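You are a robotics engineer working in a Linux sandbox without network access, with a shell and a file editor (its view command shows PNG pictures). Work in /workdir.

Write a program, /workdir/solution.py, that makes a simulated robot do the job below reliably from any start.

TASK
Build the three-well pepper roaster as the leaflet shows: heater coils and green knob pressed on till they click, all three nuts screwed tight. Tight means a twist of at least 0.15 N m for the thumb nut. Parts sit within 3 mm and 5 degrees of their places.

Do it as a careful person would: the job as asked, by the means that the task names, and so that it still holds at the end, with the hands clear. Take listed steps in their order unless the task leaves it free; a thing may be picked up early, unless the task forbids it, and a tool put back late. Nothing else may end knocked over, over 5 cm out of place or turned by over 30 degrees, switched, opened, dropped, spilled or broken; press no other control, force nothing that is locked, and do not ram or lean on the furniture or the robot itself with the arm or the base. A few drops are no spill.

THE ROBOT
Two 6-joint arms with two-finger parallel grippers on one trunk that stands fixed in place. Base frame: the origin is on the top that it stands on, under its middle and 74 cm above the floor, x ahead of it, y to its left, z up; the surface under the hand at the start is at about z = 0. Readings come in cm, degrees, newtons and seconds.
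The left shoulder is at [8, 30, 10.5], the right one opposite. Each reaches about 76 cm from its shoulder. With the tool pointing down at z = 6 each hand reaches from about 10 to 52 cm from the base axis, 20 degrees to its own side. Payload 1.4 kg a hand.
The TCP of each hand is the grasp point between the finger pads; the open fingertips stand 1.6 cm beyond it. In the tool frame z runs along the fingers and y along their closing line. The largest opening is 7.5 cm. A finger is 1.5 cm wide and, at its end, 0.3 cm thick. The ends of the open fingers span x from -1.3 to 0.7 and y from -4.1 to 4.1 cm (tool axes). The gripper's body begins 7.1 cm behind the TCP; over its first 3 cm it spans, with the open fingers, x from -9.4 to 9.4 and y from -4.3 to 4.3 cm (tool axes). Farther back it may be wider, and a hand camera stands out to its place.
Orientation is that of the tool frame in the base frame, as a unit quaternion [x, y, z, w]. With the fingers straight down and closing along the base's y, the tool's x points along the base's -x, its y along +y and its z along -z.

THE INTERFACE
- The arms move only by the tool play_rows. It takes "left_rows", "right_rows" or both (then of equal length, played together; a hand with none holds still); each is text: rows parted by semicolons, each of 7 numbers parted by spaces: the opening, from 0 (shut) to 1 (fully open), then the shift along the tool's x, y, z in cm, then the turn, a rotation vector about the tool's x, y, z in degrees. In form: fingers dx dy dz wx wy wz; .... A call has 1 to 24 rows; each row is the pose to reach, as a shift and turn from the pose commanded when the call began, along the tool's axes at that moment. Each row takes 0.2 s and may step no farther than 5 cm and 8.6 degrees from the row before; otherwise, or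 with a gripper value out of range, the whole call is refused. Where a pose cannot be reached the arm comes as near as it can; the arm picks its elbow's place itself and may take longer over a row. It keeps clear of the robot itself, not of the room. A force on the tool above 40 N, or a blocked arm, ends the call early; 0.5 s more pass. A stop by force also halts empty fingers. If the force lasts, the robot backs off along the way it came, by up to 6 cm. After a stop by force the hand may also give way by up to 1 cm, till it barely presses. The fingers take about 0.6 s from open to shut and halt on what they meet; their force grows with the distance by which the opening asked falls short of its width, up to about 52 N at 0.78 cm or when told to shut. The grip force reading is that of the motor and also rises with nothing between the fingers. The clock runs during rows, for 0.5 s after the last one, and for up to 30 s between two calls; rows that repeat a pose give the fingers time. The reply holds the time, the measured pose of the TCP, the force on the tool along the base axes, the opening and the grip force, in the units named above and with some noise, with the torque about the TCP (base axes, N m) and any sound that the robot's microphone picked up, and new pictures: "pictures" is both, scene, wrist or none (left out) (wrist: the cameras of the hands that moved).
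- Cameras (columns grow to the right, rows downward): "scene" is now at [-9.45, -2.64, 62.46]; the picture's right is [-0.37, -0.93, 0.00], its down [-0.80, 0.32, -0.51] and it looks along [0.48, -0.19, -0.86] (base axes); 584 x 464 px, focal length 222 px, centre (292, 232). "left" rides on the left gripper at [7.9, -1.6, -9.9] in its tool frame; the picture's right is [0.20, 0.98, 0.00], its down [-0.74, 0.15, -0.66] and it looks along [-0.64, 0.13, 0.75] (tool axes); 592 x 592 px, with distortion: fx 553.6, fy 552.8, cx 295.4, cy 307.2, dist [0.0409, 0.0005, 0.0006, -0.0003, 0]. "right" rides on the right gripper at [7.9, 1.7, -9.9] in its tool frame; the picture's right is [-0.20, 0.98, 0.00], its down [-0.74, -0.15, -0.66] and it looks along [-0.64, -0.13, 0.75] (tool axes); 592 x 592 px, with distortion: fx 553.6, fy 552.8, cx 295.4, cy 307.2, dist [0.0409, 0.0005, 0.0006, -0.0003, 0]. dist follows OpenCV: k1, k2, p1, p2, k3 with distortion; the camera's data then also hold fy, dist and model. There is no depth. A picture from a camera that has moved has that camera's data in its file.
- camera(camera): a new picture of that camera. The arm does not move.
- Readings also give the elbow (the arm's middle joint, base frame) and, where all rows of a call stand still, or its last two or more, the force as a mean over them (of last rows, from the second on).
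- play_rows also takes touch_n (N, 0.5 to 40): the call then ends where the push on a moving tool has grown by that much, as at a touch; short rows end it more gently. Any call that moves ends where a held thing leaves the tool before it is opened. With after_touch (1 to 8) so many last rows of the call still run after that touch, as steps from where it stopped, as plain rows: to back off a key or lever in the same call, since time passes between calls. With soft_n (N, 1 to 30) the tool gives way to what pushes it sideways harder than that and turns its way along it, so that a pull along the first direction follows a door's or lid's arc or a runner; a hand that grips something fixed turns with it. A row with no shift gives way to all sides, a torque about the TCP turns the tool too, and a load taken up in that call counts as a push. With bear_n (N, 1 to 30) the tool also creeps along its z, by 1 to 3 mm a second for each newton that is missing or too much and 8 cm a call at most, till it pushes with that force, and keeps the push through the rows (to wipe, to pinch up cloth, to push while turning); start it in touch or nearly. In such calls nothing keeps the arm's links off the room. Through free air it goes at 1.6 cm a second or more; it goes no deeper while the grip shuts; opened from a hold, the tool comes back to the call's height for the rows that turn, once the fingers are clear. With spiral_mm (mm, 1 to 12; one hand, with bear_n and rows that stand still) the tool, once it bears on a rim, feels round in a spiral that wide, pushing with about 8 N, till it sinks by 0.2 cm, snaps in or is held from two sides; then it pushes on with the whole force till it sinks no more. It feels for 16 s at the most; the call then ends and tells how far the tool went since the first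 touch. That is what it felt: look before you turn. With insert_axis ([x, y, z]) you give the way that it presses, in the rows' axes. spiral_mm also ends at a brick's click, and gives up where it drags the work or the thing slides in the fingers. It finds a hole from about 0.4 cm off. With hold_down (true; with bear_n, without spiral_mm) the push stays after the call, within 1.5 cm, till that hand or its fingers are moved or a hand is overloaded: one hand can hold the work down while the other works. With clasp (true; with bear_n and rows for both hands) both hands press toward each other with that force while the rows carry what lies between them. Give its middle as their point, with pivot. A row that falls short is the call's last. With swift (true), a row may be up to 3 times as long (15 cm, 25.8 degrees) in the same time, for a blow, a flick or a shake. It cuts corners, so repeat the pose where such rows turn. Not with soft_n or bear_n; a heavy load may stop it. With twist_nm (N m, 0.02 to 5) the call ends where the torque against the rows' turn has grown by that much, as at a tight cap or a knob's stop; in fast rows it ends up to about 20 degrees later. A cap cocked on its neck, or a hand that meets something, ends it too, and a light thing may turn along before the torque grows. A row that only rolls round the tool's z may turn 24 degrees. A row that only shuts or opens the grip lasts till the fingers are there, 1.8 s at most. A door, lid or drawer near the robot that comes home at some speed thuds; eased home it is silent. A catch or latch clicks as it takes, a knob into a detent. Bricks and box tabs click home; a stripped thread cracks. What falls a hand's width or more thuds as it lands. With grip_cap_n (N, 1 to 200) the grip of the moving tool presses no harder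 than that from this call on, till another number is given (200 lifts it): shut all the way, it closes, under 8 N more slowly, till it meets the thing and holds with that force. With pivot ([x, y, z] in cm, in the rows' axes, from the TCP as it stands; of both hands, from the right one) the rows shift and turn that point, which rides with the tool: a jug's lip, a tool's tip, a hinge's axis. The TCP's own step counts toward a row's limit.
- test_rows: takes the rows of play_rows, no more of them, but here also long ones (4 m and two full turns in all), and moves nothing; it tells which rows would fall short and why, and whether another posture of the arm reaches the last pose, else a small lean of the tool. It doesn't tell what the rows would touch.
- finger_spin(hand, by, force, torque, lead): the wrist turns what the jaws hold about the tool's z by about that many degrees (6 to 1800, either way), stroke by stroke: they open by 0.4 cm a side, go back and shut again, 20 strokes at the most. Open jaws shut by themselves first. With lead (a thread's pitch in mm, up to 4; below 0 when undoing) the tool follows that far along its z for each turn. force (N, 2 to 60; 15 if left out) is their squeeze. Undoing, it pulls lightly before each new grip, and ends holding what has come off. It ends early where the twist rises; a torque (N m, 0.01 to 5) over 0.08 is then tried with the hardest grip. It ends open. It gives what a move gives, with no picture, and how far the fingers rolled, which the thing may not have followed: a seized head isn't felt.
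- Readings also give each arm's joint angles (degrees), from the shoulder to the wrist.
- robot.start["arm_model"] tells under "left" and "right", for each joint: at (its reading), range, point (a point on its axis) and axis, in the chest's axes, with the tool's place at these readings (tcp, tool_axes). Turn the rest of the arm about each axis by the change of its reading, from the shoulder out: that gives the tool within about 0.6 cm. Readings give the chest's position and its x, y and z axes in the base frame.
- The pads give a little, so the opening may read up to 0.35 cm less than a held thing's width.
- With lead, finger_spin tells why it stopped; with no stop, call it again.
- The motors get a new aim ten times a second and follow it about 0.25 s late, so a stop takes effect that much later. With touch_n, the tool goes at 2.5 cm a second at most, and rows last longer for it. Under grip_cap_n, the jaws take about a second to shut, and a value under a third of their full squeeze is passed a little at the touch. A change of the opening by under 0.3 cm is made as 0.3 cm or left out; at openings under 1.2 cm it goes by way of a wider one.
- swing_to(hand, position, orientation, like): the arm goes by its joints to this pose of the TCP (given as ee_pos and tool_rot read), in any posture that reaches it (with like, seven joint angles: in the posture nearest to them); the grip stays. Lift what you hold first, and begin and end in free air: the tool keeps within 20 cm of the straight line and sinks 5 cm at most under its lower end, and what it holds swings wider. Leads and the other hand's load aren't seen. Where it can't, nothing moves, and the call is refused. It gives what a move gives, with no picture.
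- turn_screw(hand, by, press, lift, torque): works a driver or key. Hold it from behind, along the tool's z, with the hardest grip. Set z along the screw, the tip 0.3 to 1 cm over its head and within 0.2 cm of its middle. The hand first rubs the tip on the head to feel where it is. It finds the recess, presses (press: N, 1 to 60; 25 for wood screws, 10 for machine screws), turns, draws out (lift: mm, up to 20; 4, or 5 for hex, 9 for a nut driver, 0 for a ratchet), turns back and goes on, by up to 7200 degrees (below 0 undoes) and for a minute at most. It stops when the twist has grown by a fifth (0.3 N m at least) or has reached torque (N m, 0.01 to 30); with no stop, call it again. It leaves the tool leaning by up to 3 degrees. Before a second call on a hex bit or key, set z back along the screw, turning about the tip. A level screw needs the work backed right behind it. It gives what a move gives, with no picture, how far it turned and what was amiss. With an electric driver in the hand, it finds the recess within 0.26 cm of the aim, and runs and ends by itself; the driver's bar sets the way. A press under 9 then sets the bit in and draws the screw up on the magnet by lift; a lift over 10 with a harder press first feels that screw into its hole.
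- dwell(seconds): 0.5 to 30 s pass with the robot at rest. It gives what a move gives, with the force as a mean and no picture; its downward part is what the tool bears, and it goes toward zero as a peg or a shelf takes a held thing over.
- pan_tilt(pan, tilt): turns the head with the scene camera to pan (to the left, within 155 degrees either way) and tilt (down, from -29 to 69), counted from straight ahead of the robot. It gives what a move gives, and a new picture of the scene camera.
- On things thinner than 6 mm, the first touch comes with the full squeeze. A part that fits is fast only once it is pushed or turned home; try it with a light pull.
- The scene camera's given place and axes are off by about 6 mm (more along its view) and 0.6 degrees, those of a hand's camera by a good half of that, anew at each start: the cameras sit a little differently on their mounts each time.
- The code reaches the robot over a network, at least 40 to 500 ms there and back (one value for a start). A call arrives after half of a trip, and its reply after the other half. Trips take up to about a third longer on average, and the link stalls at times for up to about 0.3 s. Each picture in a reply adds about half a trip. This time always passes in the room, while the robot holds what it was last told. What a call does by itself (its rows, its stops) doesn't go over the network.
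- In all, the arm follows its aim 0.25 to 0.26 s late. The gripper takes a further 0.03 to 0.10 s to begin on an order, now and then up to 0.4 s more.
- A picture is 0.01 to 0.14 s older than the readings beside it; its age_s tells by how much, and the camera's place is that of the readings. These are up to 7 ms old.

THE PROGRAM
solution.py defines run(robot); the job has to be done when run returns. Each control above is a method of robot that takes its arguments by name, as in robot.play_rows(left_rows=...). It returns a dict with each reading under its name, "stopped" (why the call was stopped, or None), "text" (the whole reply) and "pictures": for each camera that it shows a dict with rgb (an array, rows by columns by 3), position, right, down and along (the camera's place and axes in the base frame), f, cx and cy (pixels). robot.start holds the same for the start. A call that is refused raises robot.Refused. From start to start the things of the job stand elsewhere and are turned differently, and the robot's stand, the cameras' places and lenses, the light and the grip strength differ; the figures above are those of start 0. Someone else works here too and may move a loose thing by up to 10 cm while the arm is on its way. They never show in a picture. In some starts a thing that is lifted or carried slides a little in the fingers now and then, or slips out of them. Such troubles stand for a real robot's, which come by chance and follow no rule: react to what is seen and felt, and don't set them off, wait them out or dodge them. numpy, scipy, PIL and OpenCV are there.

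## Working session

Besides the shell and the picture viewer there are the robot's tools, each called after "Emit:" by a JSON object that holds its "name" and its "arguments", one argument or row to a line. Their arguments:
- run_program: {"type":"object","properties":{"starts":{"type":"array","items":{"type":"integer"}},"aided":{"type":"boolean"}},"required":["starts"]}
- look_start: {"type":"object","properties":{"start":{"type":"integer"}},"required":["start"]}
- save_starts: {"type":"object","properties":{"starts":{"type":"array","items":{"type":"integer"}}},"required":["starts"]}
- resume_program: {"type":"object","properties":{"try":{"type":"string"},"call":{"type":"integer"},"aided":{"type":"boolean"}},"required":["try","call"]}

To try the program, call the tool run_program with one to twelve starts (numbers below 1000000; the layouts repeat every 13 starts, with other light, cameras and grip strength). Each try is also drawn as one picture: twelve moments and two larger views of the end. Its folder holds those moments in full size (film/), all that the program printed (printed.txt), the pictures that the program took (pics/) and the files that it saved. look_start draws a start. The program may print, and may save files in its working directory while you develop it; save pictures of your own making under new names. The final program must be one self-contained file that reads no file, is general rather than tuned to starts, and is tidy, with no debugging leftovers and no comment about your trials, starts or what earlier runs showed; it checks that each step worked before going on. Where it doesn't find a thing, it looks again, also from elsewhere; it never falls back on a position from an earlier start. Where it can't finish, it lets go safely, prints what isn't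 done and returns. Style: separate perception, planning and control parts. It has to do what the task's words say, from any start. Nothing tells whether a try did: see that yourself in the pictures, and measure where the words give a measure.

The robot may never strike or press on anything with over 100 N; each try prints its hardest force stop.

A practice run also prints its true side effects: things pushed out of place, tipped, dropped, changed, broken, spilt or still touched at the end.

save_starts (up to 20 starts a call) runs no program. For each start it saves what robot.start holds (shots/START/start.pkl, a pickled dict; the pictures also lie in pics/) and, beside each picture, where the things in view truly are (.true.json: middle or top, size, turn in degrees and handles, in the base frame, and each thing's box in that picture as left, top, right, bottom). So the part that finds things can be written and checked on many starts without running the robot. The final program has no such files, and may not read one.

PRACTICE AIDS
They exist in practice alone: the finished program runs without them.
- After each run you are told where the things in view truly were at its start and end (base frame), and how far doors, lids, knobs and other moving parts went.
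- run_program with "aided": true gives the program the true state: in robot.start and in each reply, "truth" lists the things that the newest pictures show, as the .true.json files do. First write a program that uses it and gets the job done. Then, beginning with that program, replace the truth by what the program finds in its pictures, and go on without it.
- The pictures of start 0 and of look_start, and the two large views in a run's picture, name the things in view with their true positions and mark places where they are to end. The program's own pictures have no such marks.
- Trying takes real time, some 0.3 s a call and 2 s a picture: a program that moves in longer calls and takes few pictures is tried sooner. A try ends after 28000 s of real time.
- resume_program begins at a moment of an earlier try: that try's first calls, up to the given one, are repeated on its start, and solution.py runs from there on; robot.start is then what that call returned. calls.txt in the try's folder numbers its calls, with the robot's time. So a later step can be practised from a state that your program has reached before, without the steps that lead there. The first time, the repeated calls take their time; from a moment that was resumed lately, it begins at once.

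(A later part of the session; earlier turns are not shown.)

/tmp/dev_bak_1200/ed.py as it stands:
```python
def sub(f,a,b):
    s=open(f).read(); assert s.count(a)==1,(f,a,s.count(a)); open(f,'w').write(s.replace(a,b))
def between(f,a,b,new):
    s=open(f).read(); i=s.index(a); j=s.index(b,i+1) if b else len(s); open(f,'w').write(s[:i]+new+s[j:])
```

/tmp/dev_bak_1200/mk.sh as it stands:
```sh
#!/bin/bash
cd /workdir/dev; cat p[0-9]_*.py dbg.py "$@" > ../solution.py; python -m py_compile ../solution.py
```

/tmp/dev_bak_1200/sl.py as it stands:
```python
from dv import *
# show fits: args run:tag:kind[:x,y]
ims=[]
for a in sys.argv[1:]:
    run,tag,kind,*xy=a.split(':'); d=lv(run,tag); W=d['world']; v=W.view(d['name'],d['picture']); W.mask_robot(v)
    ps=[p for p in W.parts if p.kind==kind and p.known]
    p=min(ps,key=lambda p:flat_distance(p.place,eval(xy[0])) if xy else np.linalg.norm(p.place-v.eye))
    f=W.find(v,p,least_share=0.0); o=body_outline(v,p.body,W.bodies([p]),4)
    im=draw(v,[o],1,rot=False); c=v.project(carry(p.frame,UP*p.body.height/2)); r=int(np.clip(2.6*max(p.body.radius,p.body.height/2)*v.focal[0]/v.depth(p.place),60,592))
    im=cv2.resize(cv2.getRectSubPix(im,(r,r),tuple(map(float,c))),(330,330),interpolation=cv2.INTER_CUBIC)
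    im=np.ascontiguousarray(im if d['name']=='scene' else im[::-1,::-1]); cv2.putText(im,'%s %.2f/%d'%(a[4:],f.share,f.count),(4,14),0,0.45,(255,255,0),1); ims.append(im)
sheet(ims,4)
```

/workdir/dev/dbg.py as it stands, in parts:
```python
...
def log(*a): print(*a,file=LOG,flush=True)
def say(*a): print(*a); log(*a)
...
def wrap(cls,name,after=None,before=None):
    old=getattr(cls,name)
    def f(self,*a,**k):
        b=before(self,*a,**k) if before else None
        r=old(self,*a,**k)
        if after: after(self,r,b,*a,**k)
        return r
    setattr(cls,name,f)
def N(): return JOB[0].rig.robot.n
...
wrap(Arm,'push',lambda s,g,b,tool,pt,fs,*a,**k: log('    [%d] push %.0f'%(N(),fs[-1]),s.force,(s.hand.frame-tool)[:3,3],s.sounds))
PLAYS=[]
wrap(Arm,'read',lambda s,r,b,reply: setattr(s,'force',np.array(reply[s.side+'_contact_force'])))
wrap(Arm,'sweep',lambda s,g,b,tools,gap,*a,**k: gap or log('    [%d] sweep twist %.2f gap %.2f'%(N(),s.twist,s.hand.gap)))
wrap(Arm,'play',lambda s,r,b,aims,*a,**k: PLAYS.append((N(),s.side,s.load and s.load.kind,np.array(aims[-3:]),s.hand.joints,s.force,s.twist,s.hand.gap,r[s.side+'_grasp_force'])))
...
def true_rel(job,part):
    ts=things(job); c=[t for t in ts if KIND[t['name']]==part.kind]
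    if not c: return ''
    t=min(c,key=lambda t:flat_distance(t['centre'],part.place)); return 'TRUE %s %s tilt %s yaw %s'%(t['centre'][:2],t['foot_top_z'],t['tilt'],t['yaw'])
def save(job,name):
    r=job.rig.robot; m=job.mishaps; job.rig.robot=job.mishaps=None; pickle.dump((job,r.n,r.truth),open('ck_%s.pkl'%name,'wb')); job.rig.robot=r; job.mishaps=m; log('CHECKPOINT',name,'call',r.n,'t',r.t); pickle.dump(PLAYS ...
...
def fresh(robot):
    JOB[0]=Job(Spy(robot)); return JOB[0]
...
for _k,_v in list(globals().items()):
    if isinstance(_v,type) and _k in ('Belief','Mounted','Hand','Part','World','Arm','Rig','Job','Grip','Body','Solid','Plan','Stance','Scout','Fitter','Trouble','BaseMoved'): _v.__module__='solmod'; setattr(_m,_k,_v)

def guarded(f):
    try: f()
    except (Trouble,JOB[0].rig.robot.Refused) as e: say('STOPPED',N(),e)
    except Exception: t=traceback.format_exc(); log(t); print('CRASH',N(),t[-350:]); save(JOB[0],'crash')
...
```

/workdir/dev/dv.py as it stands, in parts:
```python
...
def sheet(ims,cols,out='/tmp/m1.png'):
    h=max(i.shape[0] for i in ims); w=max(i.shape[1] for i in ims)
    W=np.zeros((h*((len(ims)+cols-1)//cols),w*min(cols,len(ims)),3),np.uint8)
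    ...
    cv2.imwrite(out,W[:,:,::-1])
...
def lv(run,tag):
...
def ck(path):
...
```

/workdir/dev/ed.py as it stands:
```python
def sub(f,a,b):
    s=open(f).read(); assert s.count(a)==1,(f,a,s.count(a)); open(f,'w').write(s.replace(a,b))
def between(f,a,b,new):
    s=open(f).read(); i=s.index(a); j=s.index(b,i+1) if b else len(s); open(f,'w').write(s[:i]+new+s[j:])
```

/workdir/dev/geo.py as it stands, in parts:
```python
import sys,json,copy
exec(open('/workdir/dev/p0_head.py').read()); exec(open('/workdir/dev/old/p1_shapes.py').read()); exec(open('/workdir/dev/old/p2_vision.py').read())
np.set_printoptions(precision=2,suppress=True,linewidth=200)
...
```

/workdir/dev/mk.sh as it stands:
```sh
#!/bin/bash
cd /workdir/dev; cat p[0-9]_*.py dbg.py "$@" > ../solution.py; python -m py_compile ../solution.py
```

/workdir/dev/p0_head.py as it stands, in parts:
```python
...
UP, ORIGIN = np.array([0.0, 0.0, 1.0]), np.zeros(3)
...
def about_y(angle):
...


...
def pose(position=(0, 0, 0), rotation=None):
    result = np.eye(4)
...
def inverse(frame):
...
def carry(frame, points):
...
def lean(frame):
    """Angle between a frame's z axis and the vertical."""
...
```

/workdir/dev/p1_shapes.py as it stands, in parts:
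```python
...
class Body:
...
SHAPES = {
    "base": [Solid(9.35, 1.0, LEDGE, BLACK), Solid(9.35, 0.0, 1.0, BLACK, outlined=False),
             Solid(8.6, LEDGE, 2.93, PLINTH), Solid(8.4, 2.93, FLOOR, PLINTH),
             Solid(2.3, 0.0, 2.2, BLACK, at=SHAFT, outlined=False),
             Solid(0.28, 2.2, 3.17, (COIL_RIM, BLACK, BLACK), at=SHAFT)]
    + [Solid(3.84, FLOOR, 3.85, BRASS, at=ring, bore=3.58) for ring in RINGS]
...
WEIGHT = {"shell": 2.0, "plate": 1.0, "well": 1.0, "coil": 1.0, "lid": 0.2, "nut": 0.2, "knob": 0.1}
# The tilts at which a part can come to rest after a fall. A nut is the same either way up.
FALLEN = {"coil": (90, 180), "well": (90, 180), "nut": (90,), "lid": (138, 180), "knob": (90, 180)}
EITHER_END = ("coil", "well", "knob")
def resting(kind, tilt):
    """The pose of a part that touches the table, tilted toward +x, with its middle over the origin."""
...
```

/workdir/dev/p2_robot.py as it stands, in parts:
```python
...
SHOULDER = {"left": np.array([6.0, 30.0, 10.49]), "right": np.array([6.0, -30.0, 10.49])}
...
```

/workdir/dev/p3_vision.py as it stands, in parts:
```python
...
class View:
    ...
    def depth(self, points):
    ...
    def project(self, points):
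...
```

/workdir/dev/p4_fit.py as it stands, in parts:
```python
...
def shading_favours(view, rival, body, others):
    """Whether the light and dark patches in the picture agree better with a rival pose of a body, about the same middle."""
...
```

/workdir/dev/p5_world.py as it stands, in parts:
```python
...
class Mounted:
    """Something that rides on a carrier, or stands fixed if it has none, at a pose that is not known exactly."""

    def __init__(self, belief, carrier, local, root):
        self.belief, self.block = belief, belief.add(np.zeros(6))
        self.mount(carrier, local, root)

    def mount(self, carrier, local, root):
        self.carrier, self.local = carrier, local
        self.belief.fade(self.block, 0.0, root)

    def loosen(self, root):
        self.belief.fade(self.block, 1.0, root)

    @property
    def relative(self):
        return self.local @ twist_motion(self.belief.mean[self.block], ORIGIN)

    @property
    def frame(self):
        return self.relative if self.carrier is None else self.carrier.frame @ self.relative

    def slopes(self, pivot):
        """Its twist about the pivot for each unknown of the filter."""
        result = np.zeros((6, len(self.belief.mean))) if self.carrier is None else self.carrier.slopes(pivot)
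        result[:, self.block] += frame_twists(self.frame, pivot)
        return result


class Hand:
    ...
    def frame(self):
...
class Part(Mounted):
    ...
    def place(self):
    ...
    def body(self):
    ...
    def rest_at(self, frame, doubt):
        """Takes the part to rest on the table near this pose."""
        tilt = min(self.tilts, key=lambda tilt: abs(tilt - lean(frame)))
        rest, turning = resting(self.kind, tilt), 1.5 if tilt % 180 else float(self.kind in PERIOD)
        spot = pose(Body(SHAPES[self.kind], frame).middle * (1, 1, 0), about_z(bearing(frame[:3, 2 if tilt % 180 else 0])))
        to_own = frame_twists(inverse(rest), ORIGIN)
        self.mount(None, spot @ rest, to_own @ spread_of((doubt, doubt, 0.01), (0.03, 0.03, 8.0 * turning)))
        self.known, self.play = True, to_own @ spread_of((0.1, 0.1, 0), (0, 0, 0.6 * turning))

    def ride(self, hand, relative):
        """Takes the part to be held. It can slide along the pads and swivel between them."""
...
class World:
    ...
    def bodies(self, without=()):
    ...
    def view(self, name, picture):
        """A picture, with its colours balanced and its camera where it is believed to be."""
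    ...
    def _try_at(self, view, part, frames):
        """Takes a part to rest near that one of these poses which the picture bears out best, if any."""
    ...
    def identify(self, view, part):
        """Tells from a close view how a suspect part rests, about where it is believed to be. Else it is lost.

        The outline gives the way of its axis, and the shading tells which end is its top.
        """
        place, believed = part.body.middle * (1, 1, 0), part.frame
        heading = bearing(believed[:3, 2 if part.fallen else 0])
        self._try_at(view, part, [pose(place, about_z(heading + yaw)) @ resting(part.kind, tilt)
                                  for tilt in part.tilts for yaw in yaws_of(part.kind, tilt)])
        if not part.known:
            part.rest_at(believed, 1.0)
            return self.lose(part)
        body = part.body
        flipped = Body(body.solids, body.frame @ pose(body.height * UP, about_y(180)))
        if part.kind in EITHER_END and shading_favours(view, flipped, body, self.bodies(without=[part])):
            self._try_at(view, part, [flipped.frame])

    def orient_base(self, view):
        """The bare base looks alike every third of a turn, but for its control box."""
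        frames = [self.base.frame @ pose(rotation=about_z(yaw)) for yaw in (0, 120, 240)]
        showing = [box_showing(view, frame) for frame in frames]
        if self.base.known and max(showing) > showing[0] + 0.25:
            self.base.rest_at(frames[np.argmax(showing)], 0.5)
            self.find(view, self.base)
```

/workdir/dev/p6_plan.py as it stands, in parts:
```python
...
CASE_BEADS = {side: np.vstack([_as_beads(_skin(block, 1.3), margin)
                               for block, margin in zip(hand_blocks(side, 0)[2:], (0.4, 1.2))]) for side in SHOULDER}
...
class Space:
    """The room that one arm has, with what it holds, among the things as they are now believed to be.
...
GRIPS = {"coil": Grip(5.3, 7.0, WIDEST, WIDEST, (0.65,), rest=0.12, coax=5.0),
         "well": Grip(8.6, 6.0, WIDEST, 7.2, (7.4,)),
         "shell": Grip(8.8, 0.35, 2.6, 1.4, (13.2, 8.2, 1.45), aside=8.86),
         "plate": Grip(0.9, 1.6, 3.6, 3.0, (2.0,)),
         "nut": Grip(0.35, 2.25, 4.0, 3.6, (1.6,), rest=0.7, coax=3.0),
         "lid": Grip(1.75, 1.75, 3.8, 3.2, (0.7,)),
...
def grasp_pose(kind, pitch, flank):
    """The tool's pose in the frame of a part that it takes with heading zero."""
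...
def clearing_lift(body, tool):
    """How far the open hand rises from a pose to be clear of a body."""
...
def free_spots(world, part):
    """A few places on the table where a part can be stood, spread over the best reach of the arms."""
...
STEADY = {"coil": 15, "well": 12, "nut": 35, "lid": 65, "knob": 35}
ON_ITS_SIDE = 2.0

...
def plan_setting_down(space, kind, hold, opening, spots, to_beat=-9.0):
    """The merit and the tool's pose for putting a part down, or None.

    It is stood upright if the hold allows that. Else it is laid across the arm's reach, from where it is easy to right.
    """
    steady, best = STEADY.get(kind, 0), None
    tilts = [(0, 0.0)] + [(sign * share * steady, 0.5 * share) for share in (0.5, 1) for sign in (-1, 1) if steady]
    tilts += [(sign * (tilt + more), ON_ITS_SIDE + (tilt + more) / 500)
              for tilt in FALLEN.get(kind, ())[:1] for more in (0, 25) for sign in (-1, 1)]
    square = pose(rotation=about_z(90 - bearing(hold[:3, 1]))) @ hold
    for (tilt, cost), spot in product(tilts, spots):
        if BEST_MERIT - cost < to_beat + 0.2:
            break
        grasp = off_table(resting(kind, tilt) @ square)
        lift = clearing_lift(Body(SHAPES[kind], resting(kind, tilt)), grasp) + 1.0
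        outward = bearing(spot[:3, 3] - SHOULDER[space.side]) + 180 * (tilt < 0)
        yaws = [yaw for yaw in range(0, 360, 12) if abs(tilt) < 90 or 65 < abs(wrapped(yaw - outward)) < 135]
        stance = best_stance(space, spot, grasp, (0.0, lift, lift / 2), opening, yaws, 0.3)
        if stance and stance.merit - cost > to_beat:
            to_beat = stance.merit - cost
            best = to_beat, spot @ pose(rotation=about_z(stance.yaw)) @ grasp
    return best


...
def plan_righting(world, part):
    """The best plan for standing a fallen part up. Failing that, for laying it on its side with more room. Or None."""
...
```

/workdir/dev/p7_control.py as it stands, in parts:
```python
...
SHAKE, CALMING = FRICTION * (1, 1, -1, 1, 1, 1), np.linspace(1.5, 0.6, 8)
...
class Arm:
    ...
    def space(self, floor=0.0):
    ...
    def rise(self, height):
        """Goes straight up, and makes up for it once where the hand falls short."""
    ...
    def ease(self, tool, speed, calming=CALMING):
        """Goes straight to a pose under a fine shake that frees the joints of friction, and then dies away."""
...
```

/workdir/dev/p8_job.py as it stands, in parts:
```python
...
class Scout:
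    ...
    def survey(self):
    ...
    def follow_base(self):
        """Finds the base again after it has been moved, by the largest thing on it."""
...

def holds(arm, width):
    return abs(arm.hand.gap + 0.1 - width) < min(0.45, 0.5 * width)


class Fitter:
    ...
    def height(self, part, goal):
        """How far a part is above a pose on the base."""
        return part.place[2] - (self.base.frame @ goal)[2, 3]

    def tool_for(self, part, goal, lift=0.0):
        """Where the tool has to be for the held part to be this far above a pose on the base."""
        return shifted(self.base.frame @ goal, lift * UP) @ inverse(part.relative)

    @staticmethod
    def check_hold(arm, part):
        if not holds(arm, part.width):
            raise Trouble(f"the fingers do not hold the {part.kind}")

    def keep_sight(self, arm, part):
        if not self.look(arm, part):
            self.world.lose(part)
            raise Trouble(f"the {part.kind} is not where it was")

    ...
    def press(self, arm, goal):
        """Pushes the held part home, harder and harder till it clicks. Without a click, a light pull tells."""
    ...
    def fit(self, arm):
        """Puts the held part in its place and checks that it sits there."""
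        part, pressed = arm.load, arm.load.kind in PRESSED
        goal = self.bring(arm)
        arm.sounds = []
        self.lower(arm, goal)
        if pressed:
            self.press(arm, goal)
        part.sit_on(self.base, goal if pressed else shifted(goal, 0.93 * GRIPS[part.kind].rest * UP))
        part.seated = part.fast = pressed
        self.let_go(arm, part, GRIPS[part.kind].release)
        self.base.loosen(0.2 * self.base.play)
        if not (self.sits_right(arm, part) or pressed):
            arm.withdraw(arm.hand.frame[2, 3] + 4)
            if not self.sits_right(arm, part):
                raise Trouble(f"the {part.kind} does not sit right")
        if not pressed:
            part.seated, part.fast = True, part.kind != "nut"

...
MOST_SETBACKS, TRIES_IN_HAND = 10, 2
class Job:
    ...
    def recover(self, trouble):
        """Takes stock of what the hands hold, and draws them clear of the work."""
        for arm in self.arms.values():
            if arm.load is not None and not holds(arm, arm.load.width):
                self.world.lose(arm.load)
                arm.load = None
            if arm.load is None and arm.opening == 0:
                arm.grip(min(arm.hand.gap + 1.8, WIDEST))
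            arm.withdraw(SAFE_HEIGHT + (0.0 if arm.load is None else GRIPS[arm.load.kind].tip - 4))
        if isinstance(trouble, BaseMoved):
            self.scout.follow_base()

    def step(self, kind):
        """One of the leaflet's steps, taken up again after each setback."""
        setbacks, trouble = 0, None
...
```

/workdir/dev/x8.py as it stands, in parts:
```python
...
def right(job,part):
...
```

```bash
cd /workdir/dev; cat > x9.py <<'E'
class Enough(Exception): pass
def run(robot):
    job=fresh(robot); W=job.world; on=[]
    def look(s,r,b,arm,part):
        if part.carrier is W.base:
            on.append(N()); say(N(),'%.2f'%part.place[2],true_rel(job,part)[-36:])
            if len(on)>2: raise Enough
    wrap(Fitter,'look',look)
    def go():
        job.scout.survey()
        try: job.step('nut')
        except Enough: pass
    guarded(go); guarded(job.wind_up)
E
./mk.sh x9.py; python sl.py 032_start10:044:nut 032_start10:046:nut 031_start23:335:nut 031_start22:667:nut >/dev/null; python - <<'E'
import sys; sys.path.insert(0,'/workdir/dev')
from dv import *
ims=[]
for run,tag in (('032_start10','041'),('032_start10','044'),('032_start10','046'),('032_start10','059'),('031_start22','667'),('031_start22','685'),('031_start22','687'),('031_start22','701')):
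    d=lv(run,tag); W=d['world']; v=W.view(d['name'],d['picture']); p=min((p for p in W.parts if p.kind=='nut' and p.known),key=lambda p:np.linalg.norm(p.place-v.eye))
    c=v.project(p.body.middle); r=int(3.6*v.focal[0]/v.depth(p.place))
    im=cv2.resize(cv2.getRectSubPix(np.ascontiguousarray(d['picture']['rgb']),(r,r),tuple(map(float,c))),(300,300),interpolation=cv2.INTER_CUBIC)[::-1,::-1]
    ims.append((255*(im/255.)**.7).astype(np.uint8))
sheet(ims,4)
E
```

```text
Traceback (most recent call last):
  File "<stdin>", line 7, in <module>
cv2.error: OpenCV(4.12.0) /io/opencv/modules/core/src/matrix.cpp:246: error: (-215:Assertion failed) s >= 0 in function 'setSize'
```

View /tmp/m1.png

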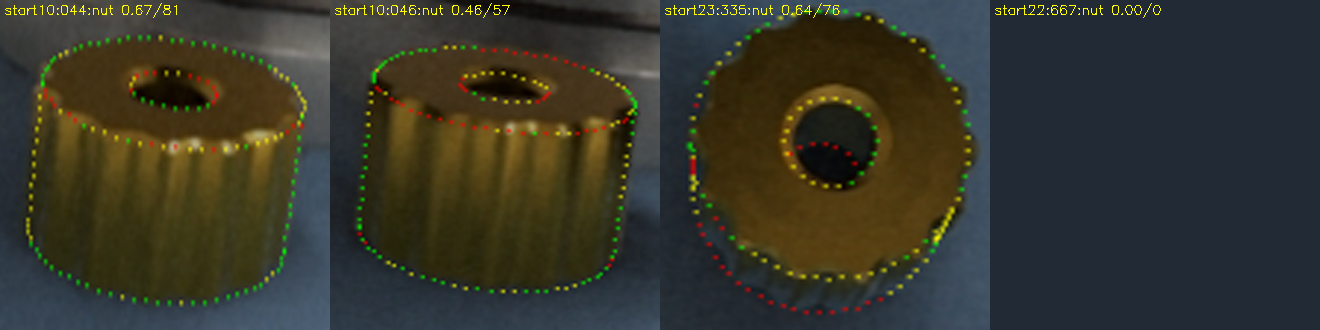

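Emit:
{"name": "run_program", "arguments": {
  "starts": [10],
  "aided": true
}}

```text
start 10: the program ran to its end; ended at 156 s after 47 calls; force stops 0; side effects: none; picture: runs/034_start10/film.png
truly, at the start (base frame, cm): roaster base middle [28.5, -14.0, 7.8], turned -90.0 degrees; clay well middle [47.5, -9.8, 5.6], turned -103.0 degrees; clay well middle [43.1, 8.2, 5.6], turned -93.0 degrees; clay well middle [45.9, 18.4, 5.6], turned -81.0 degrees; roaster shell middle [38.8, -37.6, 5.6], turned -82.0 degrees; roaster top plate middle [21.7, -54.4, 1.4], turned -61.0 degrees; well lid middle [9.5, -8.7, 1.6], turned -65.0 degrees; well lid middle [19.3, 3.0, 1.6], turned -64.0 degrees; well lid middle [15.4, 23.8, 1.6], turned -96.0 degrees; heater coil middle [29.7, 1.4, 3.7], turned -81.0 degrees; heater coil middle [33.1, 11.0, 3.7], turned -98.0 degrees; heater coil middle [33.2, 24.1, 3.7], turned -109.0 degrees; thumb nut middle [24.7, -32.3, 0.7], turned -84.0 degrees; thumb nut middle [16.3, -28.9, 0.7], turned -72.0 degrees; thumb nut middle [22.9, -27.8, 0.7], turned -69.0 degrees; green knob middle [18.0, -6.0, 0.9], turned -98.0 degrees
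truly, at the end (base frame, cm): roaster base middle [28.5, -14.0, 7.8], turned -90.0 degrees; clay well middle [47.5, -9.8, 5.6], turned -103.0 degrees; clay well middle [43.1, 8.2, 5.6], turned -93.0 degrees; clay well middle [45.9, 18.4, 5.6], turned -81.0 degrees; roaster shell middle [38.8, -37.6, 5.6], turned -82.0 degrees; roaster top plate middle [21.7, -54.4, 1.4], turned -61.0 degrees; well lid middle [9.5, -8.7, 1.6], turned -65.0 degrees; well lid middle [19.3, 3.0, 1.6], turned -64.0 degrees; well lid middle [15.4, 23.8, 1.6], turned -96.0 degrees; heater coil middle [29.7, 1.4, 3.7], turned -81.0 degrees; heater coil middle [33.1, 11.0, 3.7], turned -98.0 degrees; heater coil middle [33.2, 24.1, 3.7], turned -109.0 degrees; thumb nut middle [24.7, -32.3, 0.7], turned -84.0 degrees; thumb nut middle [34.1, -20.1, 15.3], turned 111.0 degrees; thumb nut middle [22.9, -27.8, 0.7], turned -69.0 degrees; green knob middle [18.0, -6.0, 0.9], turned -98.0 degrees
38 14.59 -20.1] [14.6, 16.0] tilt 0 yaw 111.0
41 14.59 -20.1] [14.6, 16.0] tilt 0 yaw 111.0
44 14.60 -20.1] [14.6, 16.0] tilt 0 yaw 111.0
```

```bash
cd /workdir/dev && python - <<'E'
from ed import *
sub('p1_shapes.py','''    @property
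    def levels(self):''','''    @property
    def upended(self):
        """Its pose with its two ends changed about."""
        return self.frame @ pose(self.height * UP, about_y(180))

    @property
    def levels(self):''')
sub('p1_shapes.py',"# The tilts at which a part can come to rest after a fall. A nut is the same either way up.","# The tilts at which a part can be seen to rest after a fall. A nut looks the same either way up.")
sub('p5_world.py',"tilt = min(self.tilts, key=lambda tilt: abs(tilt - lean(frame)))","tilt = min((*self.tilts, 180), key=lambda tilt: abs(tilt - lean(frame)))")
between('p5_world.py',"        body = part.body\n        flipped =","    def orient_base",'''        body, rival = part.body, Body(SHAPES[part.kind], part.body.upended)
        if (shading_favours(view, rival, body, self.bodies(without=[part])) if part.kind in EITHER_END
                else part.kind == "nut" and rival.frame[:3, 2] @ believed[:3, 2] > 0.5):
            self._try_at(view, part, [rival.frame])

''')
sub('p5_world.py',"The outline gives the way of its axis, and the shading tells which end is its top.","The outline gives the way of its axis, and the shading tells which end is its top. With a nut, only memory can.")
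sub('p6_plan.py','''    It is stood upright if the hold allows that. Else it is laid across the arm's reach, from where it is easy to right.
''','''    It is stood upright if the hold allows that. Else it is laid across the arm's reach, from where it is easy to right,
    and at worst it is left on its head.
''')
sub('p6_plan.py',"""ON_ITS_SIDE + (tilt + more) / 500)
              for tilt in FALLEN.get(kind, ())[:1] for more in (0, 25) for sign in (-1, 1)]""","""ON_ITS_SIDE + tilt / 500 + more / 150)
              for tilt in FALLEN.get(kind, ())[:1] for more in (0, 12, 25) for sign in (-1, 1)] + [(180, ON_ITS_HEAD)]""")
sub('p6_plan.py',"ON_ITS_SIDE = 2.0","ON_ITS_SIDE, ON_ITS_HEAD = 2.0, 4.0")
f='p8_job.py'
sub(f,'''def holds(arm, width):''','''class WrongWayUp(Trouble):
    """The held part has to be turned over."""


def holds(arm, width):''')
sub(f,'''    @staticmethod
    def let_go(''','''    def feel_thread(self, arm, goal):
        """A nut that is the right way up comes to rest on the thread. One that slides over it is taken off again."""
        nut, clear = arm.load, GRIPS["nut"].rest / 2
        arm.ease(self.tool_for(nut, goal, -0.05), 0.3, CALMING[3::2])
        if self.height(nut, goal) < clear:
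            nut.loosen(2 * nut.play)
            self.look(arm, nut)
        if self.height(nut, goal) < clear:
            arm.rise(3.0)
            nut.ride(arm.hand, inverse(arm.hand.frame) @ nut.body.upended)
            raise WrongWayUp("the nut is the wrong way up")

    @staticmethod
    def let_go(''')
sub(f,"""            self.press(arm, goal)
""","""            self.press(arm, goal)
        elif part.kind == "nut":
            self.feel_thread(arm, goal)
""")
sub(f,"""            self.scout.follow_base()
""","""            self.scout.follow_base()
        elif isinstance(trouble, WrongWayUp):
            self.tries_in_hand = TRIES_IN_HAND
""")
sub('dbg.py',"'BaseMoved')","'BaseMoved','WrongWayUp')")
sub('dbg.py',"PLAYS=[]\n","PLAYS=[]\nwrap(Fitter,'feel_thread',lambda s,r,b,arm,goal: log('   [%d] thread at %.2f'%(N(),s.height(arm.load,goal))))\n")
E
cat > t23.py <<'E'
from dv import *
# offline: flipped nut in hand at each pitch -> how it is put down; and the chain after that
job=ck(sys.argv[1]+'/ck_plate*.pkl'); W=job.world
nut=[p for p in W.parts if p.kind=='nut'][0]; home=nut.frame
for side in SHOULDER:
  for pitch in (7,14,21,28,35,42,-10,-20,-36):
    nut.rest_at(home,0.1); t=time.time()
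    hold=inverse(nut.body.upended)@nut.frame@grasp_pose('nut',pitch,0); out=[]
    found=plan_setting_down(Space(W,side,None,[nut],alone=True),'nut',hold,4.0,free_spots(W,nut))
    while found and len(out)<5:
        F=found[1]@inverse(hold); out.append('%.0f@%s'%(lean(F),F[:2,3].round()))
        if lean(F)<77: break
        nut.suspect=True; nut.rest_at(F,0.1); nut.suspect=False; plan=plan_righting(W,nut)
        if plan is None: out.append('STUCK'); break
        hold=plan.hold; found=plan_setting_down(Space(W,plan.side,None,[nut],alone=True),'nut',hold,4.0,free_spots(W,nut))
    print(side,pitch,out,'%.0fs'%(time.time()-t))
E
(python t23.py 031_start13 > /tmp/a.txt 2>&1 &  python t23.py 031_start17 > /tmp/b.txt 2>&1; wait); cat /tmp/a.txt /tmp/b.txt
```

```text
Still running in the background as job /tmp/bash_jobs.1000/73478c5478c3 (pid 9491).
```

```bash
sleep 240; cat /tmp/a.txt /tmp/b.txt; ps aux | grep t23 | head
```

```text
left 7 ['180@[19. -3.]', '115@[33. 17.]', '35@[19. -3.]'] 66s
left 14 ['180@[19. -3.]', '115@[33. 17.]', '35@[19. -3.]'] 64s
left 21 ['180@[33.  5.]', '115@[ 32. -47.]', '35@[19. -3.]'] 62s
left 28 ['115@[29. 10.]', '35@[19. -3.]'] 9s
left 35 ['115@[33. 17.]', '35@[19. -3.]'] 8s
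left 42 ['115@[24.  5.]', '35@[ 31. -47.]'] 9s
left -10 ['180@[19. -3.]', '115@[33. 17.]', '35@[19. -3.]'] 66s
left -20 ['180@[19. -3.]', '115@[33. 17.]', '35@[19. -3.]'] 65s
left -36 ['115@[33. -6.]', '90@[23.  4.]', '35@[19. -3.]'] 13s
right 7 ['180@[19. -3.]', '115@[33. 17.]', '35@[19. -3.]'] 64s
right 14 ['180@[23.  5.]', '115@[ 32. -47.]', '35@[19. -3.]'] 68s
right 21 ['180@[33.  5.]', '115@[33. 17.]', '35@[19. -3.]'] 71s
right 28 ['115@[20. -3.]', '35@[33. 17.]'] 11s
right 35 ['115@[ 32. -47.]', '35@[19. -3.]'] 8s
right 42 ['115@[20. -3.]', '35@[29. 11.]'] 10s
right -10 ['180@[19. -3.]', '115@[33. 17.]', '35@[19. -3.]'] 63s
right -20 ['180@[25. -7.]', '115@[33. 17.]', '35@[19. -3.]'] 49s
right -36 ['115@[33.  4.]', '35@[29. 11.]'] 7s
left 7 ['180@[35. 37.]', '115@[35. 38.]', '35@[15. -3.]'] 44s
left 14 ['180@[35. 25.]', '115@[35. 38.]', '35@[15. -3.]'] 29s
left 21 ['180@[35. 37.]', '115@[35. 38.]', '35@[15. -3.]'] 43s
left 28 ['115@[35. 38.]', '35@[15. -3.]'] 7s
left 35 ['115@[35. 38.]', '35@[15. -3.]'] 7s
left 42 ['115@[35. 25.]', '17@[21. -9.]'] 2s
left -10 ['180@[35. 37.]', '115@[35. 38.]', '35@[15. -3.]'] 39s
left -20 ['180@[35. 25.]', '115@[35. 38.]', '35@[15. -3.]'] 27s
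left -36 ['115@[20. -9.]', '35@[15. -3.]'] 9s
right 7 ['180@[15. -3.]', '115@[22. -9.]', '35@[15. -3.]'] 36s
right 14 ['180@[15. -3.]', '115@[22. -9.]', '35@[15. -3.]'] 39s
right 21 ['180@[21. -9.]', '115@[22. -9.]', '35@[15. -3.]'] 47s
right 28 ['115@[22. -9.]', '35@[15. -3.]'] 8s
right 35 ['115@[22. -9.]', '35@[15. -3.]'] 9s
right 42 ['115@[ 33. -17.]', '35@[35. 25.]'] 5s
right -10 ['180@[ 33. -17.]', '115@[22. -9.]', '35@[15. -3.]'] 41s
right -20 ['180@[ 33. -17.]', '115@[22. -9.]', '35@[15. -3.]'] 39s
right -36 ['115@[ 21. -10.]', '35@[35. 25.]'] 7s
agent     9522  0.0  0.0   4320  2616 ?        S    12:55   0:00 grep t23
```

```bash
cd /workdir/dev && python - <<'E'
from ed import *
sub('p6_plan.py',"""        lift = clearing_lift(Body(SHAPES[kind], resting(kind, tilt)), grasp) + 1.0
""","""        if carry(grasp, CASE_BEADS[space.side][:, :3])[:, 2].min() < 0.5:
            continue
        lift = clearing_lift(Body(SHAPES[kind], resting(kind, tilt)), grasp) + 1.0
""")
E
sed -i 's/for side in SHOULDER:/for side in ["left"]:/; s/(7,14,21,28,35,42,-10,-20,-36)/(14,28)/' t23.py; python t23.py 031_start13
cat > x8.py <<'E'
def run(robot):
    job=fresh(robot); W=job.world
    def screw(nut): say('on rod',true_rel(job,nut)[-32:]); nut.fast=True
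    job.fitter.__class__.screw=lambda s,nut: screw(nut)
    def go():
        job.scout.survey(); job.step('shell'); job.step('plate')
        nuts=sorted((p for p in W.parts if p.kind=='nut'),key=lambda p:-p.place[0])
        for p in nuts[:2]: p.rest_at(p.body.upended,0.3)
        job.step('nut')
    guarded(go); guarded(job.wind_up); save(job,'end'); say('t=%.0f'%job.rig.robot.t)
E
./mk.sh x8.py
```

```text
left 14 ['180@[19. -3.]', '115@[33. 17.]', '35@[19. -3.]'] 5s
left 28 ['115@[29. 10.]', '35@[19. -3.]'] 1s
```

Emit:
{"name": "run_program", "arguments": {
  "starts": [0,1,4,7,10,11],
  "aided": true
}}

```text
start 0: the program ran to its end; ended at 1656 s after 585 calls; force stops 0; side effects: none; picture: runs/035_start0/film.png
truly, at the start (base frame, cm): roaster base middle [28.4, -25.0, 7.8], turned -90.0 degrees; clay well middle [48.3, -16.6, 5.6], turned -75.0 degrees; clay well middle [38.5, -0.8, 5.6], turned -93.0 degrees; clay well middle [38.9, 10.8, 5.6], turned -110.0 degrees; roaster shell middle [43.9, -48.7, 5.6], turned -88.0 degrees; roaster top plate middle [26.6, -68.1, 1.4], turned -58.0 degrees; well lid middle [10.6, -9.7, 1.6], turned -56.0 degrees; well lid middle [9.8, 1.8, 1.6], turned -70.0 degrees; well lid middle [14.1, 15.3, 1.6], turned -100.0 degrees; heater coil middle [33.7, -10.1, 3.7], turned -96.0 degrees; heater coil middle [28.5, 0.9, 3.7], turned -80.0 degrees; heater coil middle [28.8, 14.5, 3.7], turned -98.0 degrees; thumb nut middle [19.7, -36.8, 0.7], turned -115.0 degrees; green knob middle [19.2, -14.0, 0.9], turned -111.0 degrees; leaflet middle [65.3, -15.7, 13.3], turned -92.0 degrees
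truly, at the end (base frame, cm): roaster base middle [28.4, -25.0, 7.8], turned -90.0 degrees; clay well middle [48.3, -16.6, 5.6], turned -75.0 degrees; clay well middle [38.5, -0.8, 5.6], turned -93.0 degrees; clay well middle [38.9, 10.8, 5.6], turned -110.0 degrees; roaster shell middle [30.6, -24.9, 8.0], turned -64.0 degrees; roaster top plate middle [30.5, -24.9, 15.0], turned 30.0 degrees; well lid middle [10.6, -9.7, 1.6], turned -56.0 degrees; well lid middle [9.8, 1.8, 1.6], turned -70.0 degrees; well lid middle [14.1, 15.3, 1.6], turned -100.0 degrees; heater coil middle [33.7, -10.1, 3.7], turned -96.0 degrees; heater coil middle [28.5, 0.9, 3.7], turned -80.0 degrees; heater coil middle [28.8, 14.5, 3.7], turned -98.0 degrees; thumb nut middle [34.0, -31.0, 15.3], turned 175.0 degrees; thumb nut middle [23.5, -25.0, 15.3], turned -1.0 degrees; thumb nut middle [34.0, -18.9, 15.3], turned 18.0 degrees; green knob middle [19.2, -14.0, 0.9], turned -111.0 degrees
Setback: the shell is not where it was.
Setback: the shell does not go in.
Setback: the nut is the wrong way up.
on rod 2] [4.1, 7.2] tilt 143 yaw -57.0
Setback: the nut is the wrong way up.
on rod 0] [14.6, 16.0] tilt 0 yaw 175.0
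on rod .9] [14.6, 16.0] tilt 0 yaw 18.0
t=1656

start 1: the program ran to its end; ended at 1257 s after 482 calls; force stops 0; side effects: none; picture: runs/035_start1/film.png
truly, at the start (base frame, cm): roaster base middle [28.4, -15.0, 7.8], turned -90.0 degrees; clay well middle [42.5, 1.4, 5.6], turned -103.0 degrees; clay well middle [43.6, 11.3, 5.6], turned -101.0 degrees; clay well middle [38.6, 20.8, 5.6], turned -77.0 degrees; roaster shell middle [38.5, -40.3, 5.6], turned -109.0 degrees; roaster top plate middle [18.6, -54.0, 1.4], turned -68.0 degrees; well lid middle [14.7, 1.0, 1.6], turned -125.0 degrees; well lid middle [19.0, 11.0, 1.6], turned -99.0 degrees; well lid middle [10.8, 11.4, 1.6], turned -91.0 degrees; heater coil middle [28.4, 2.2, 3.7], turned -82.0 degrees; heater coil middle [31.4, 12.1, 3.7], turned -91.0 degrees; heater coil middle [29.2, 23.5, 3.7], turned -90.0 degrees; thumb nut middle [12.8, -16.1, 0.7], turned -78.0 degrees; thumb nut middle [13.9, -28.8, 0.7], turned -118.0 degrees; thumb nut middle [22.3, -33.5, 0.7], turned -109.0 degrees; green knob middle [13.5, -8.2, 0.9], turned -83.0 degrees
truly, at the end (base frame, cm): roaster base middle [28.4, -15.0, 7.8], turned -90.0 degrees; clay well middle [42.5, 1.4, 5.6], turned -103.0 degrees; clay well middle [43.6, 11.3, 5.6], turned -101.0 degrees; clay well middle [38.6, 20.8, 5.6], turned -77.0 degrees; roaster shell middle [30.4, -15.1, 8.0], turned -62.0 degrees; roaster top plate middle [30.5, -15.0, 15.0], turned 30.0 degrees; well lid middle [14.7, 1.0, 1.6], turned -125.0 degrees; well lid middle [19.0, 11.0, 1.6], turned -99.0 degrees; well lid middle [10.8, 11.4, 1.6], turned -91.0 degrees; heater coil middle [28.4, 2.2, 3.7], turned -82.0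 degrees; heater coil middle [31.4, 12.1, 3.7], turned -91.0 degrees; heater coil middle [29.2, 23.5, 3.7], turned -90.0 degrees; thumb nut middle [23.5, -15.0, 15.3], turned -47.0 degrees; thumb nut middle [34.0, -21.1, 15.3], turned 112.0 degrees; thumb nut middle [34.0, -8.9, 15.3], turned -159.0 degrees; green knob middle [13.5, -8.2, 0.9], turned -83.0 degrees
Setback: the plate is not where it was.
Setback: the nut is the wrong way up.
on rod ] [14.6, 16.0] tilt 0 yaw -159.0
on rod 0] [14.6, 16.0] tilt 0 yaw -46.0
Setback: the nut is the wrong way up.
on rod 1] [14.6, 16.0] tilt 0 yaw 112.0
t=1257

start 4: the program ran to its end; ended at 2452 s after 793 calls; force stops 0; side effects: none; picture: runs/035_start4/film.png
truly, at the start (base frame, cm): roaster base middle [30.0, 5.5, 7.8], turned -88.0 degrees; clay well middle [40.5, 22.3, 5.6], turned -86.0 degrees; clay well middle [38.0, 32.6, 5.6], turned -94.0 degrees; clay well middle [39.9, 43.9, 5.6], turned -70.0 degrees; roaster shell middle [40.5, -20.7, 5.6], turned -70.0 degrees; roaster top plate middle [27.5, -36.8, 1.4], turned -72.0 degrees; well lid middle [6.5, 12.6, 1.6], turned -66.0 degrees; well lid middle [20.4, 32.9, 1.6], turned -109.0 degrees; well lid middle [13.6, 41.5, 1.6], turned -91.0 degrees; heater coil middle [30.9, 21.1, 3.7], turned -97.0 degrees; heater coil middle [29.4, 30.8, 3.7], turned -92.0 degrees; thumb nut middle [13.5, 3.3, 0.7], turned -85.0 degrees; thumb nut middle [14.2, -3.5, 0.7], turned -116.0 degrees; thumb nut middle [12.1, -16.0, 0.7], turned -117.0 degrees; green knob middle [14.7, 14.5, 0.9], turned -103.0 degrees; leaflet middle [63.1, 15.9, 13.3], turned -85.0 degrees
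truly, at the end (base frame, cm): roaster base middle [30.0, 5.5, 7.8], turned -88.0 degrees; clay well middle [40.5, 22.3, 5.6], turned -86.0 degrees; clay well middle [38.0, 32.6, 5.6], turned -94.0 degrees; clay well middle [39.9, 43.9, 5.6], turned -70.0 degrees; roaster shell middle [32.1, 5.7, 8.0], turned -71.0 degrees; roaster top plate middle [32.2, 5.6, 15.0], turned 32.0 degrees; well lid middle [6.5, 12.6, 1.6], turned -66.0 degrees; well lid middle [20.4, 32.9, 1.6], turned -109.0 degrees; well lid middle [13.6, 41.5, 1.6], turned -91.0 degrees; heater coil middle [30.9, 21.1, 3.7], turned -97.0 degrees; heater coil middle [29.4, 30.8, 3.7], turned -92.0 degrees; heater coil middle [29.6, 44.4, 3.7], turned -91.0 degrees; thumb nut middle [35.4, 11.8, 15.3], turned -27.0 degrees; thumb nut middle [25.1, 5.3, 15.3], turned 52.0 degrees; thumb nut middle [35.9, -0.3, 15.3], turned -106.0 degrees; green knob middle [14.7, 14.5, 0.9], turned -103.0 degrees
Setback: the shell does not go in.
Setback: the shell does not go in.
Setback: the right hand is held up.
on rod ] [14.6, 16.0] tilt 0 yaw -106.0
Setback: the nut is the wrong way up.
on rod ] [14.6, 16.0] tilt 0 yaw -106.0
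Setback: the nut is the wrong way up.
on rod 8] [14.6, 16.0] tilt 0 yaw -27.0
t=2452

start 7: the program ran to its end; ended at 1379 s after 481 calls; force stops 0; side effects: none; picture: runs/035_start7/film.png
truly, at the start (base frame, cm): roaster base middle [28.4, -25.0, 7.8], turned -90.0 degrees; clay well middle [40.2, -8.4, 5.6], turned -107.0 degrees; clay well middle [37.9, 2.2, 5.6], turned -95.0 degrees; clay well middle [39.5, 12.6, 5.6], turned -117.0 degrees; roaster shell middle [39.0, -50.4, 5.6], turned -97.0 degrees; roaster top plate middle [21.3, -61.7, 1.4], turned -86.0 degrees; well lid middle [16.2, -8.8, 1.6], turned -114.0 degrees; well lid middle [17.9, 2.2, 1.6], turned -101.0 degrees; well lid middle [9.8, 13.2, 1.6], turned -90.0 degrees; heater coil middle [28.3, -8.4, 3.7], turned -88.0 degrees; heater coil middle [28.6, 1.2, 3.7], turned -82.0 degrees; heater coil middle [29.8, 16.6, 3.7], turned -103.0 degrees; thumb nut middle [18.0, -37.4, 0.7], turned -89.0 degrees; green knob middle [13.7, -21.5, 0.9], turned -108.0 degrees; leaflet middle [60.5, -16.0, 13.3], turned -101.0 degrees
truly, at the end (base frame, cm): roaster base middle [28.4, -25.0, 7.8], turned -90.0 degrees; clay well middle [40.2, -8.4, 5.6], turned -107.0 degrees; clay well middle [37.9, 2.2, 5.6], turned -95.0 degrees; clay well middle [39.5, 12.6, 5.6], turned -117.0 degrees; roaster shell middle [30.4, -25.0, 8.0], turned -46.0 degrees; roaster top plate middle [30.4, -24.9, 15.0], turned 30.0 degrees; well lid middle [16.2, -8.8, 1.6], turned -114.0 degrees; well lid middle [17.9, 2.2, 1.6], turned -101.0 degrees; well lid middle [9.8, 13.2, 1.6], turned -90.0 degrees; heater coil middle [28.3, -8.4, 3.7], turned -88.0 degrees; heater coil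 middle [28.6, 1.2, 3.7], turned -82.0 degrees; heater coil middle [29.8, 16.6, 3.7], turned -103.0 degrees; thumb nut middle [34.0, -18.9, 15.3], turned 141.0 degrees; thumb nut middle [34.1, -31.0, 15.3], turned -176.0 degrees; thumb nut middle [23.5, -25.0, 15.3], turned -61.0 degrees
Setback: the nut is not where it was.
Setback: the nut is not where it was.
Setback: the nut is not where it was.
Setback: the nut is the wrong way up.
Setback: something beside the nut has been moved.
Setback: the nut is not where it was.
Setback: the nut is the wrong way up.
Setback: something beside the nut has been moved.
on rod ] [14.6, 16.0] tilt 0 yaw -176.0
on rod 9] [14.6, 16.0] tilt 0 yaw 141.0
on rod 0] [14.6, 16.0] tilt 0 yaw -61.0
t=1379

start 10: the program ran to its end; ended at 1578 s after 555 calls; force stops 0; side effects: none; picture: runs/035_start10/film.png
truly, at the start (base frame, cm): roaster base middle [28.5, -14.0, 7.8], turned -90.0 degrees; clay well middle [47.5, -9.8, 5.6], turned -103.0 degrees; clay well middle [43.1, 8.2, 5.6], turned -93.0 degrees; clay well middle [45.9, 18.4, 5.6], turned -81.0 degrees; roaster shell middle [38.8, -37.6, 5.6], turned -82.0 degrees; roaster top plate middle [21.7, -54.4, 1.4], turned -61.0 degrees; well lid middle [9.5, -8.7, 1.6], turned -65.0 degrees; well lid middle [19.3, 3.0, 1.6], turned -64.0 degrees; well lid middle [15.4, 23.8, 1.6], turned -96.0 degrees; heater coil middle [29.7, 1.4, 3.7], turned -81.0 degrees; heater coil middle [33.1, 11.0, 3.7], turned -98.0 degrees; heater coil middle [33.2, 24.1, 3.7], turned -109.0 degrees; thumb nut middle [24.7, -32.3, 0.7], turned -84.0 degrees; thumb nut middle [16.3, -28.9, 0.7], turned -72.0 degrees; thumb nut middle [22.9, -27.8, 0.7], turned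 -69.0 degrees; green knob middle [18.0, -6.0, 0.9], turned -98.0 degrees
truly, at the end (base frame, cm): roaster base middle [28.5, -14.0, 7.8], turned -90.0 degrees; clay well middle [47.5, -9.8, 5.6], turned -103.0 degrees; clay well middle [43.1, 8.2, 5.6], turned -93.0 degrees; clay well middle [45.9, 18.4, 5.6], turned -81.0 degrees; roaster shell middle [30.6, -14.0, 8.0], turned -40.0 degrees; roaster top plate middle [30.6, -14.0, 15.0], turned 31.0 degrees; well lid middle [9.5, -8.7, 1.6], turned -65.0 degrees; well lid middle [19.3, 3.0, 1.6], turned -64.0 degrees; well lid middle [15.4, 23.8, 1.6], turned -96.0 degrees; heater coil middle [29.7, 1.4, 3.7], turned -81.0 degrees; heater coil middle [33.1, 11.0, 3.7], turned -98.0 degrees; heater coil middle [33.2, 24.1, 3.7], turned -109.0 degrees; thumb nut middle [23.6, -14.1, 15.3], turned -61.0 degrees; thumb nut middle [34.1, -8.0, 15.3], turned 129.0 degrees; thumb nut middle [34.1, -20.1, 15.3], turned -111.0 degrees; green knob middle [18.0, -6.0, 0.9], turned -98.0 degrees
on rod 0] [14.6, 16.0] tilt 0 yaw 129.0
Setback: the nut is the wrong way up.
on rod 1] [14.6, 16.0] tilt 0 yaw -61.0
Setback: the nut is the wrong way up.
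on rod ] [14.6, 16.0] tilt 0 yaw -111.0
t=1578

start 11: the program ran to its end; ended at 233 s after 70 calls; force stops 0; side effects: pr shell is still touched; picture: runs/035_start11/film.png
truly, at the start (base frame, cm): roaster base middle [30.3, 5.8, 7.8], turned -89.0 degrees; clay well middle [43.1, 21.6, 5.6], turned -78.0 degrees; clay well middle [41.8, 30.8, 5.6], turned -83.0 degrees; clay well middle [38.5, 39.0, 5.6], turned -99.0 degrees; roaster shell middle [38.2, -16.1, 5.6], turned -92.0 degrees; roaster top plate middle [35.5, -35.5, 1.4], turned -68.0 degrees; well lid middle [8.1, 13.1, 1.6], turned -70.0 degrees; well lid middle [20.5, 24.8, 1.6], turned -97.0 degrees; well lid middle [17.8, 43.8, 1.6], turned -112.0 degrees; heater coil middle [30.7, 20.7, 3.7], turned -91.0 degrees; heater coil middle [31.6, 29.8, 3.7], turned -98.0 degrees; thumb nut middle [25.4, -12.3, 0.7], turned -86.0 degrees; thumb nut middle [8.8, -2.3, 0.7], turned -68.0 degrees; thumb nut middle [23.0, -19.3, 0.7], turned -57.0 degrees; green knob middle [13.6, 4.3, 0.9], turned -101.0 degrees; leaflet middle [65.8, 12.4, 13.3], turned -91.0 degrees
truly, at the end (base frame, cm): roaster base middle [30.3, 5.8, 7.8], turned -89.0 degrees; clay well middle [43.1, 21.6, 5.6], turned -78.0 degrees; clay well middle [41.8, 30.8, 5.6], turned -83.0 degrees; clay well middle [38.5, 39.0, 5.6], turned -99.0 degrees; roaster shell middle [34.6, 3.4, 25.0], turned -61.0 degrees; roaster top plate middle [35.5, -35.5, 1.4], turned -68.0 degrees; well lid middle [8.1, 13.1, 1.6], turned -70.0 degrees; well lid middle [20.5, 24.8, 1.6], turned -97.0 degrees; heater coil middle [30.7, 20.7, 3.7], turned -91.0 degrees; heater coil middle [31.6, 29.8, 3.7],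 turned -98.0 degrees; heater coil middle [28.6, 46.3, 3.7], turned -92.0 degrees; thumb nut middle [25.4, -12.3, 0.7], turned -86.0 degrees; thumb nut middle [8.8, -2.3, 0.7], turned -68.0 degrees; thumb nut middle [23.0, -19.3, 0.7], turned -57.0 degrees; green knob middle [13.6, 4.3, 0.9], turned -101.0 degrees; leaflet middle [65.8, 12.4, 13.3], turned -91.0 degrees
Setback: the shell is not where it was.
Setback: the left arm is too short.
Setback: the left arm cannot set the shell down.
Setback: there is no room to put the shell down.
Setback: there is no room to put the shell down.
Setback: there is no room to put the shell down.
Setback: there is no room to put the shell down.
Setback: there is no room to put the shell down.
Setback: there is no room to put the shell down.
Setback: there is no room to put the shell down.
Setback: there is no room to put the shell down.
STOPPED 70 the step with the shell cannot be finished
The left hand could not be taken clear: there is no room to put the shell down.
t=233
```

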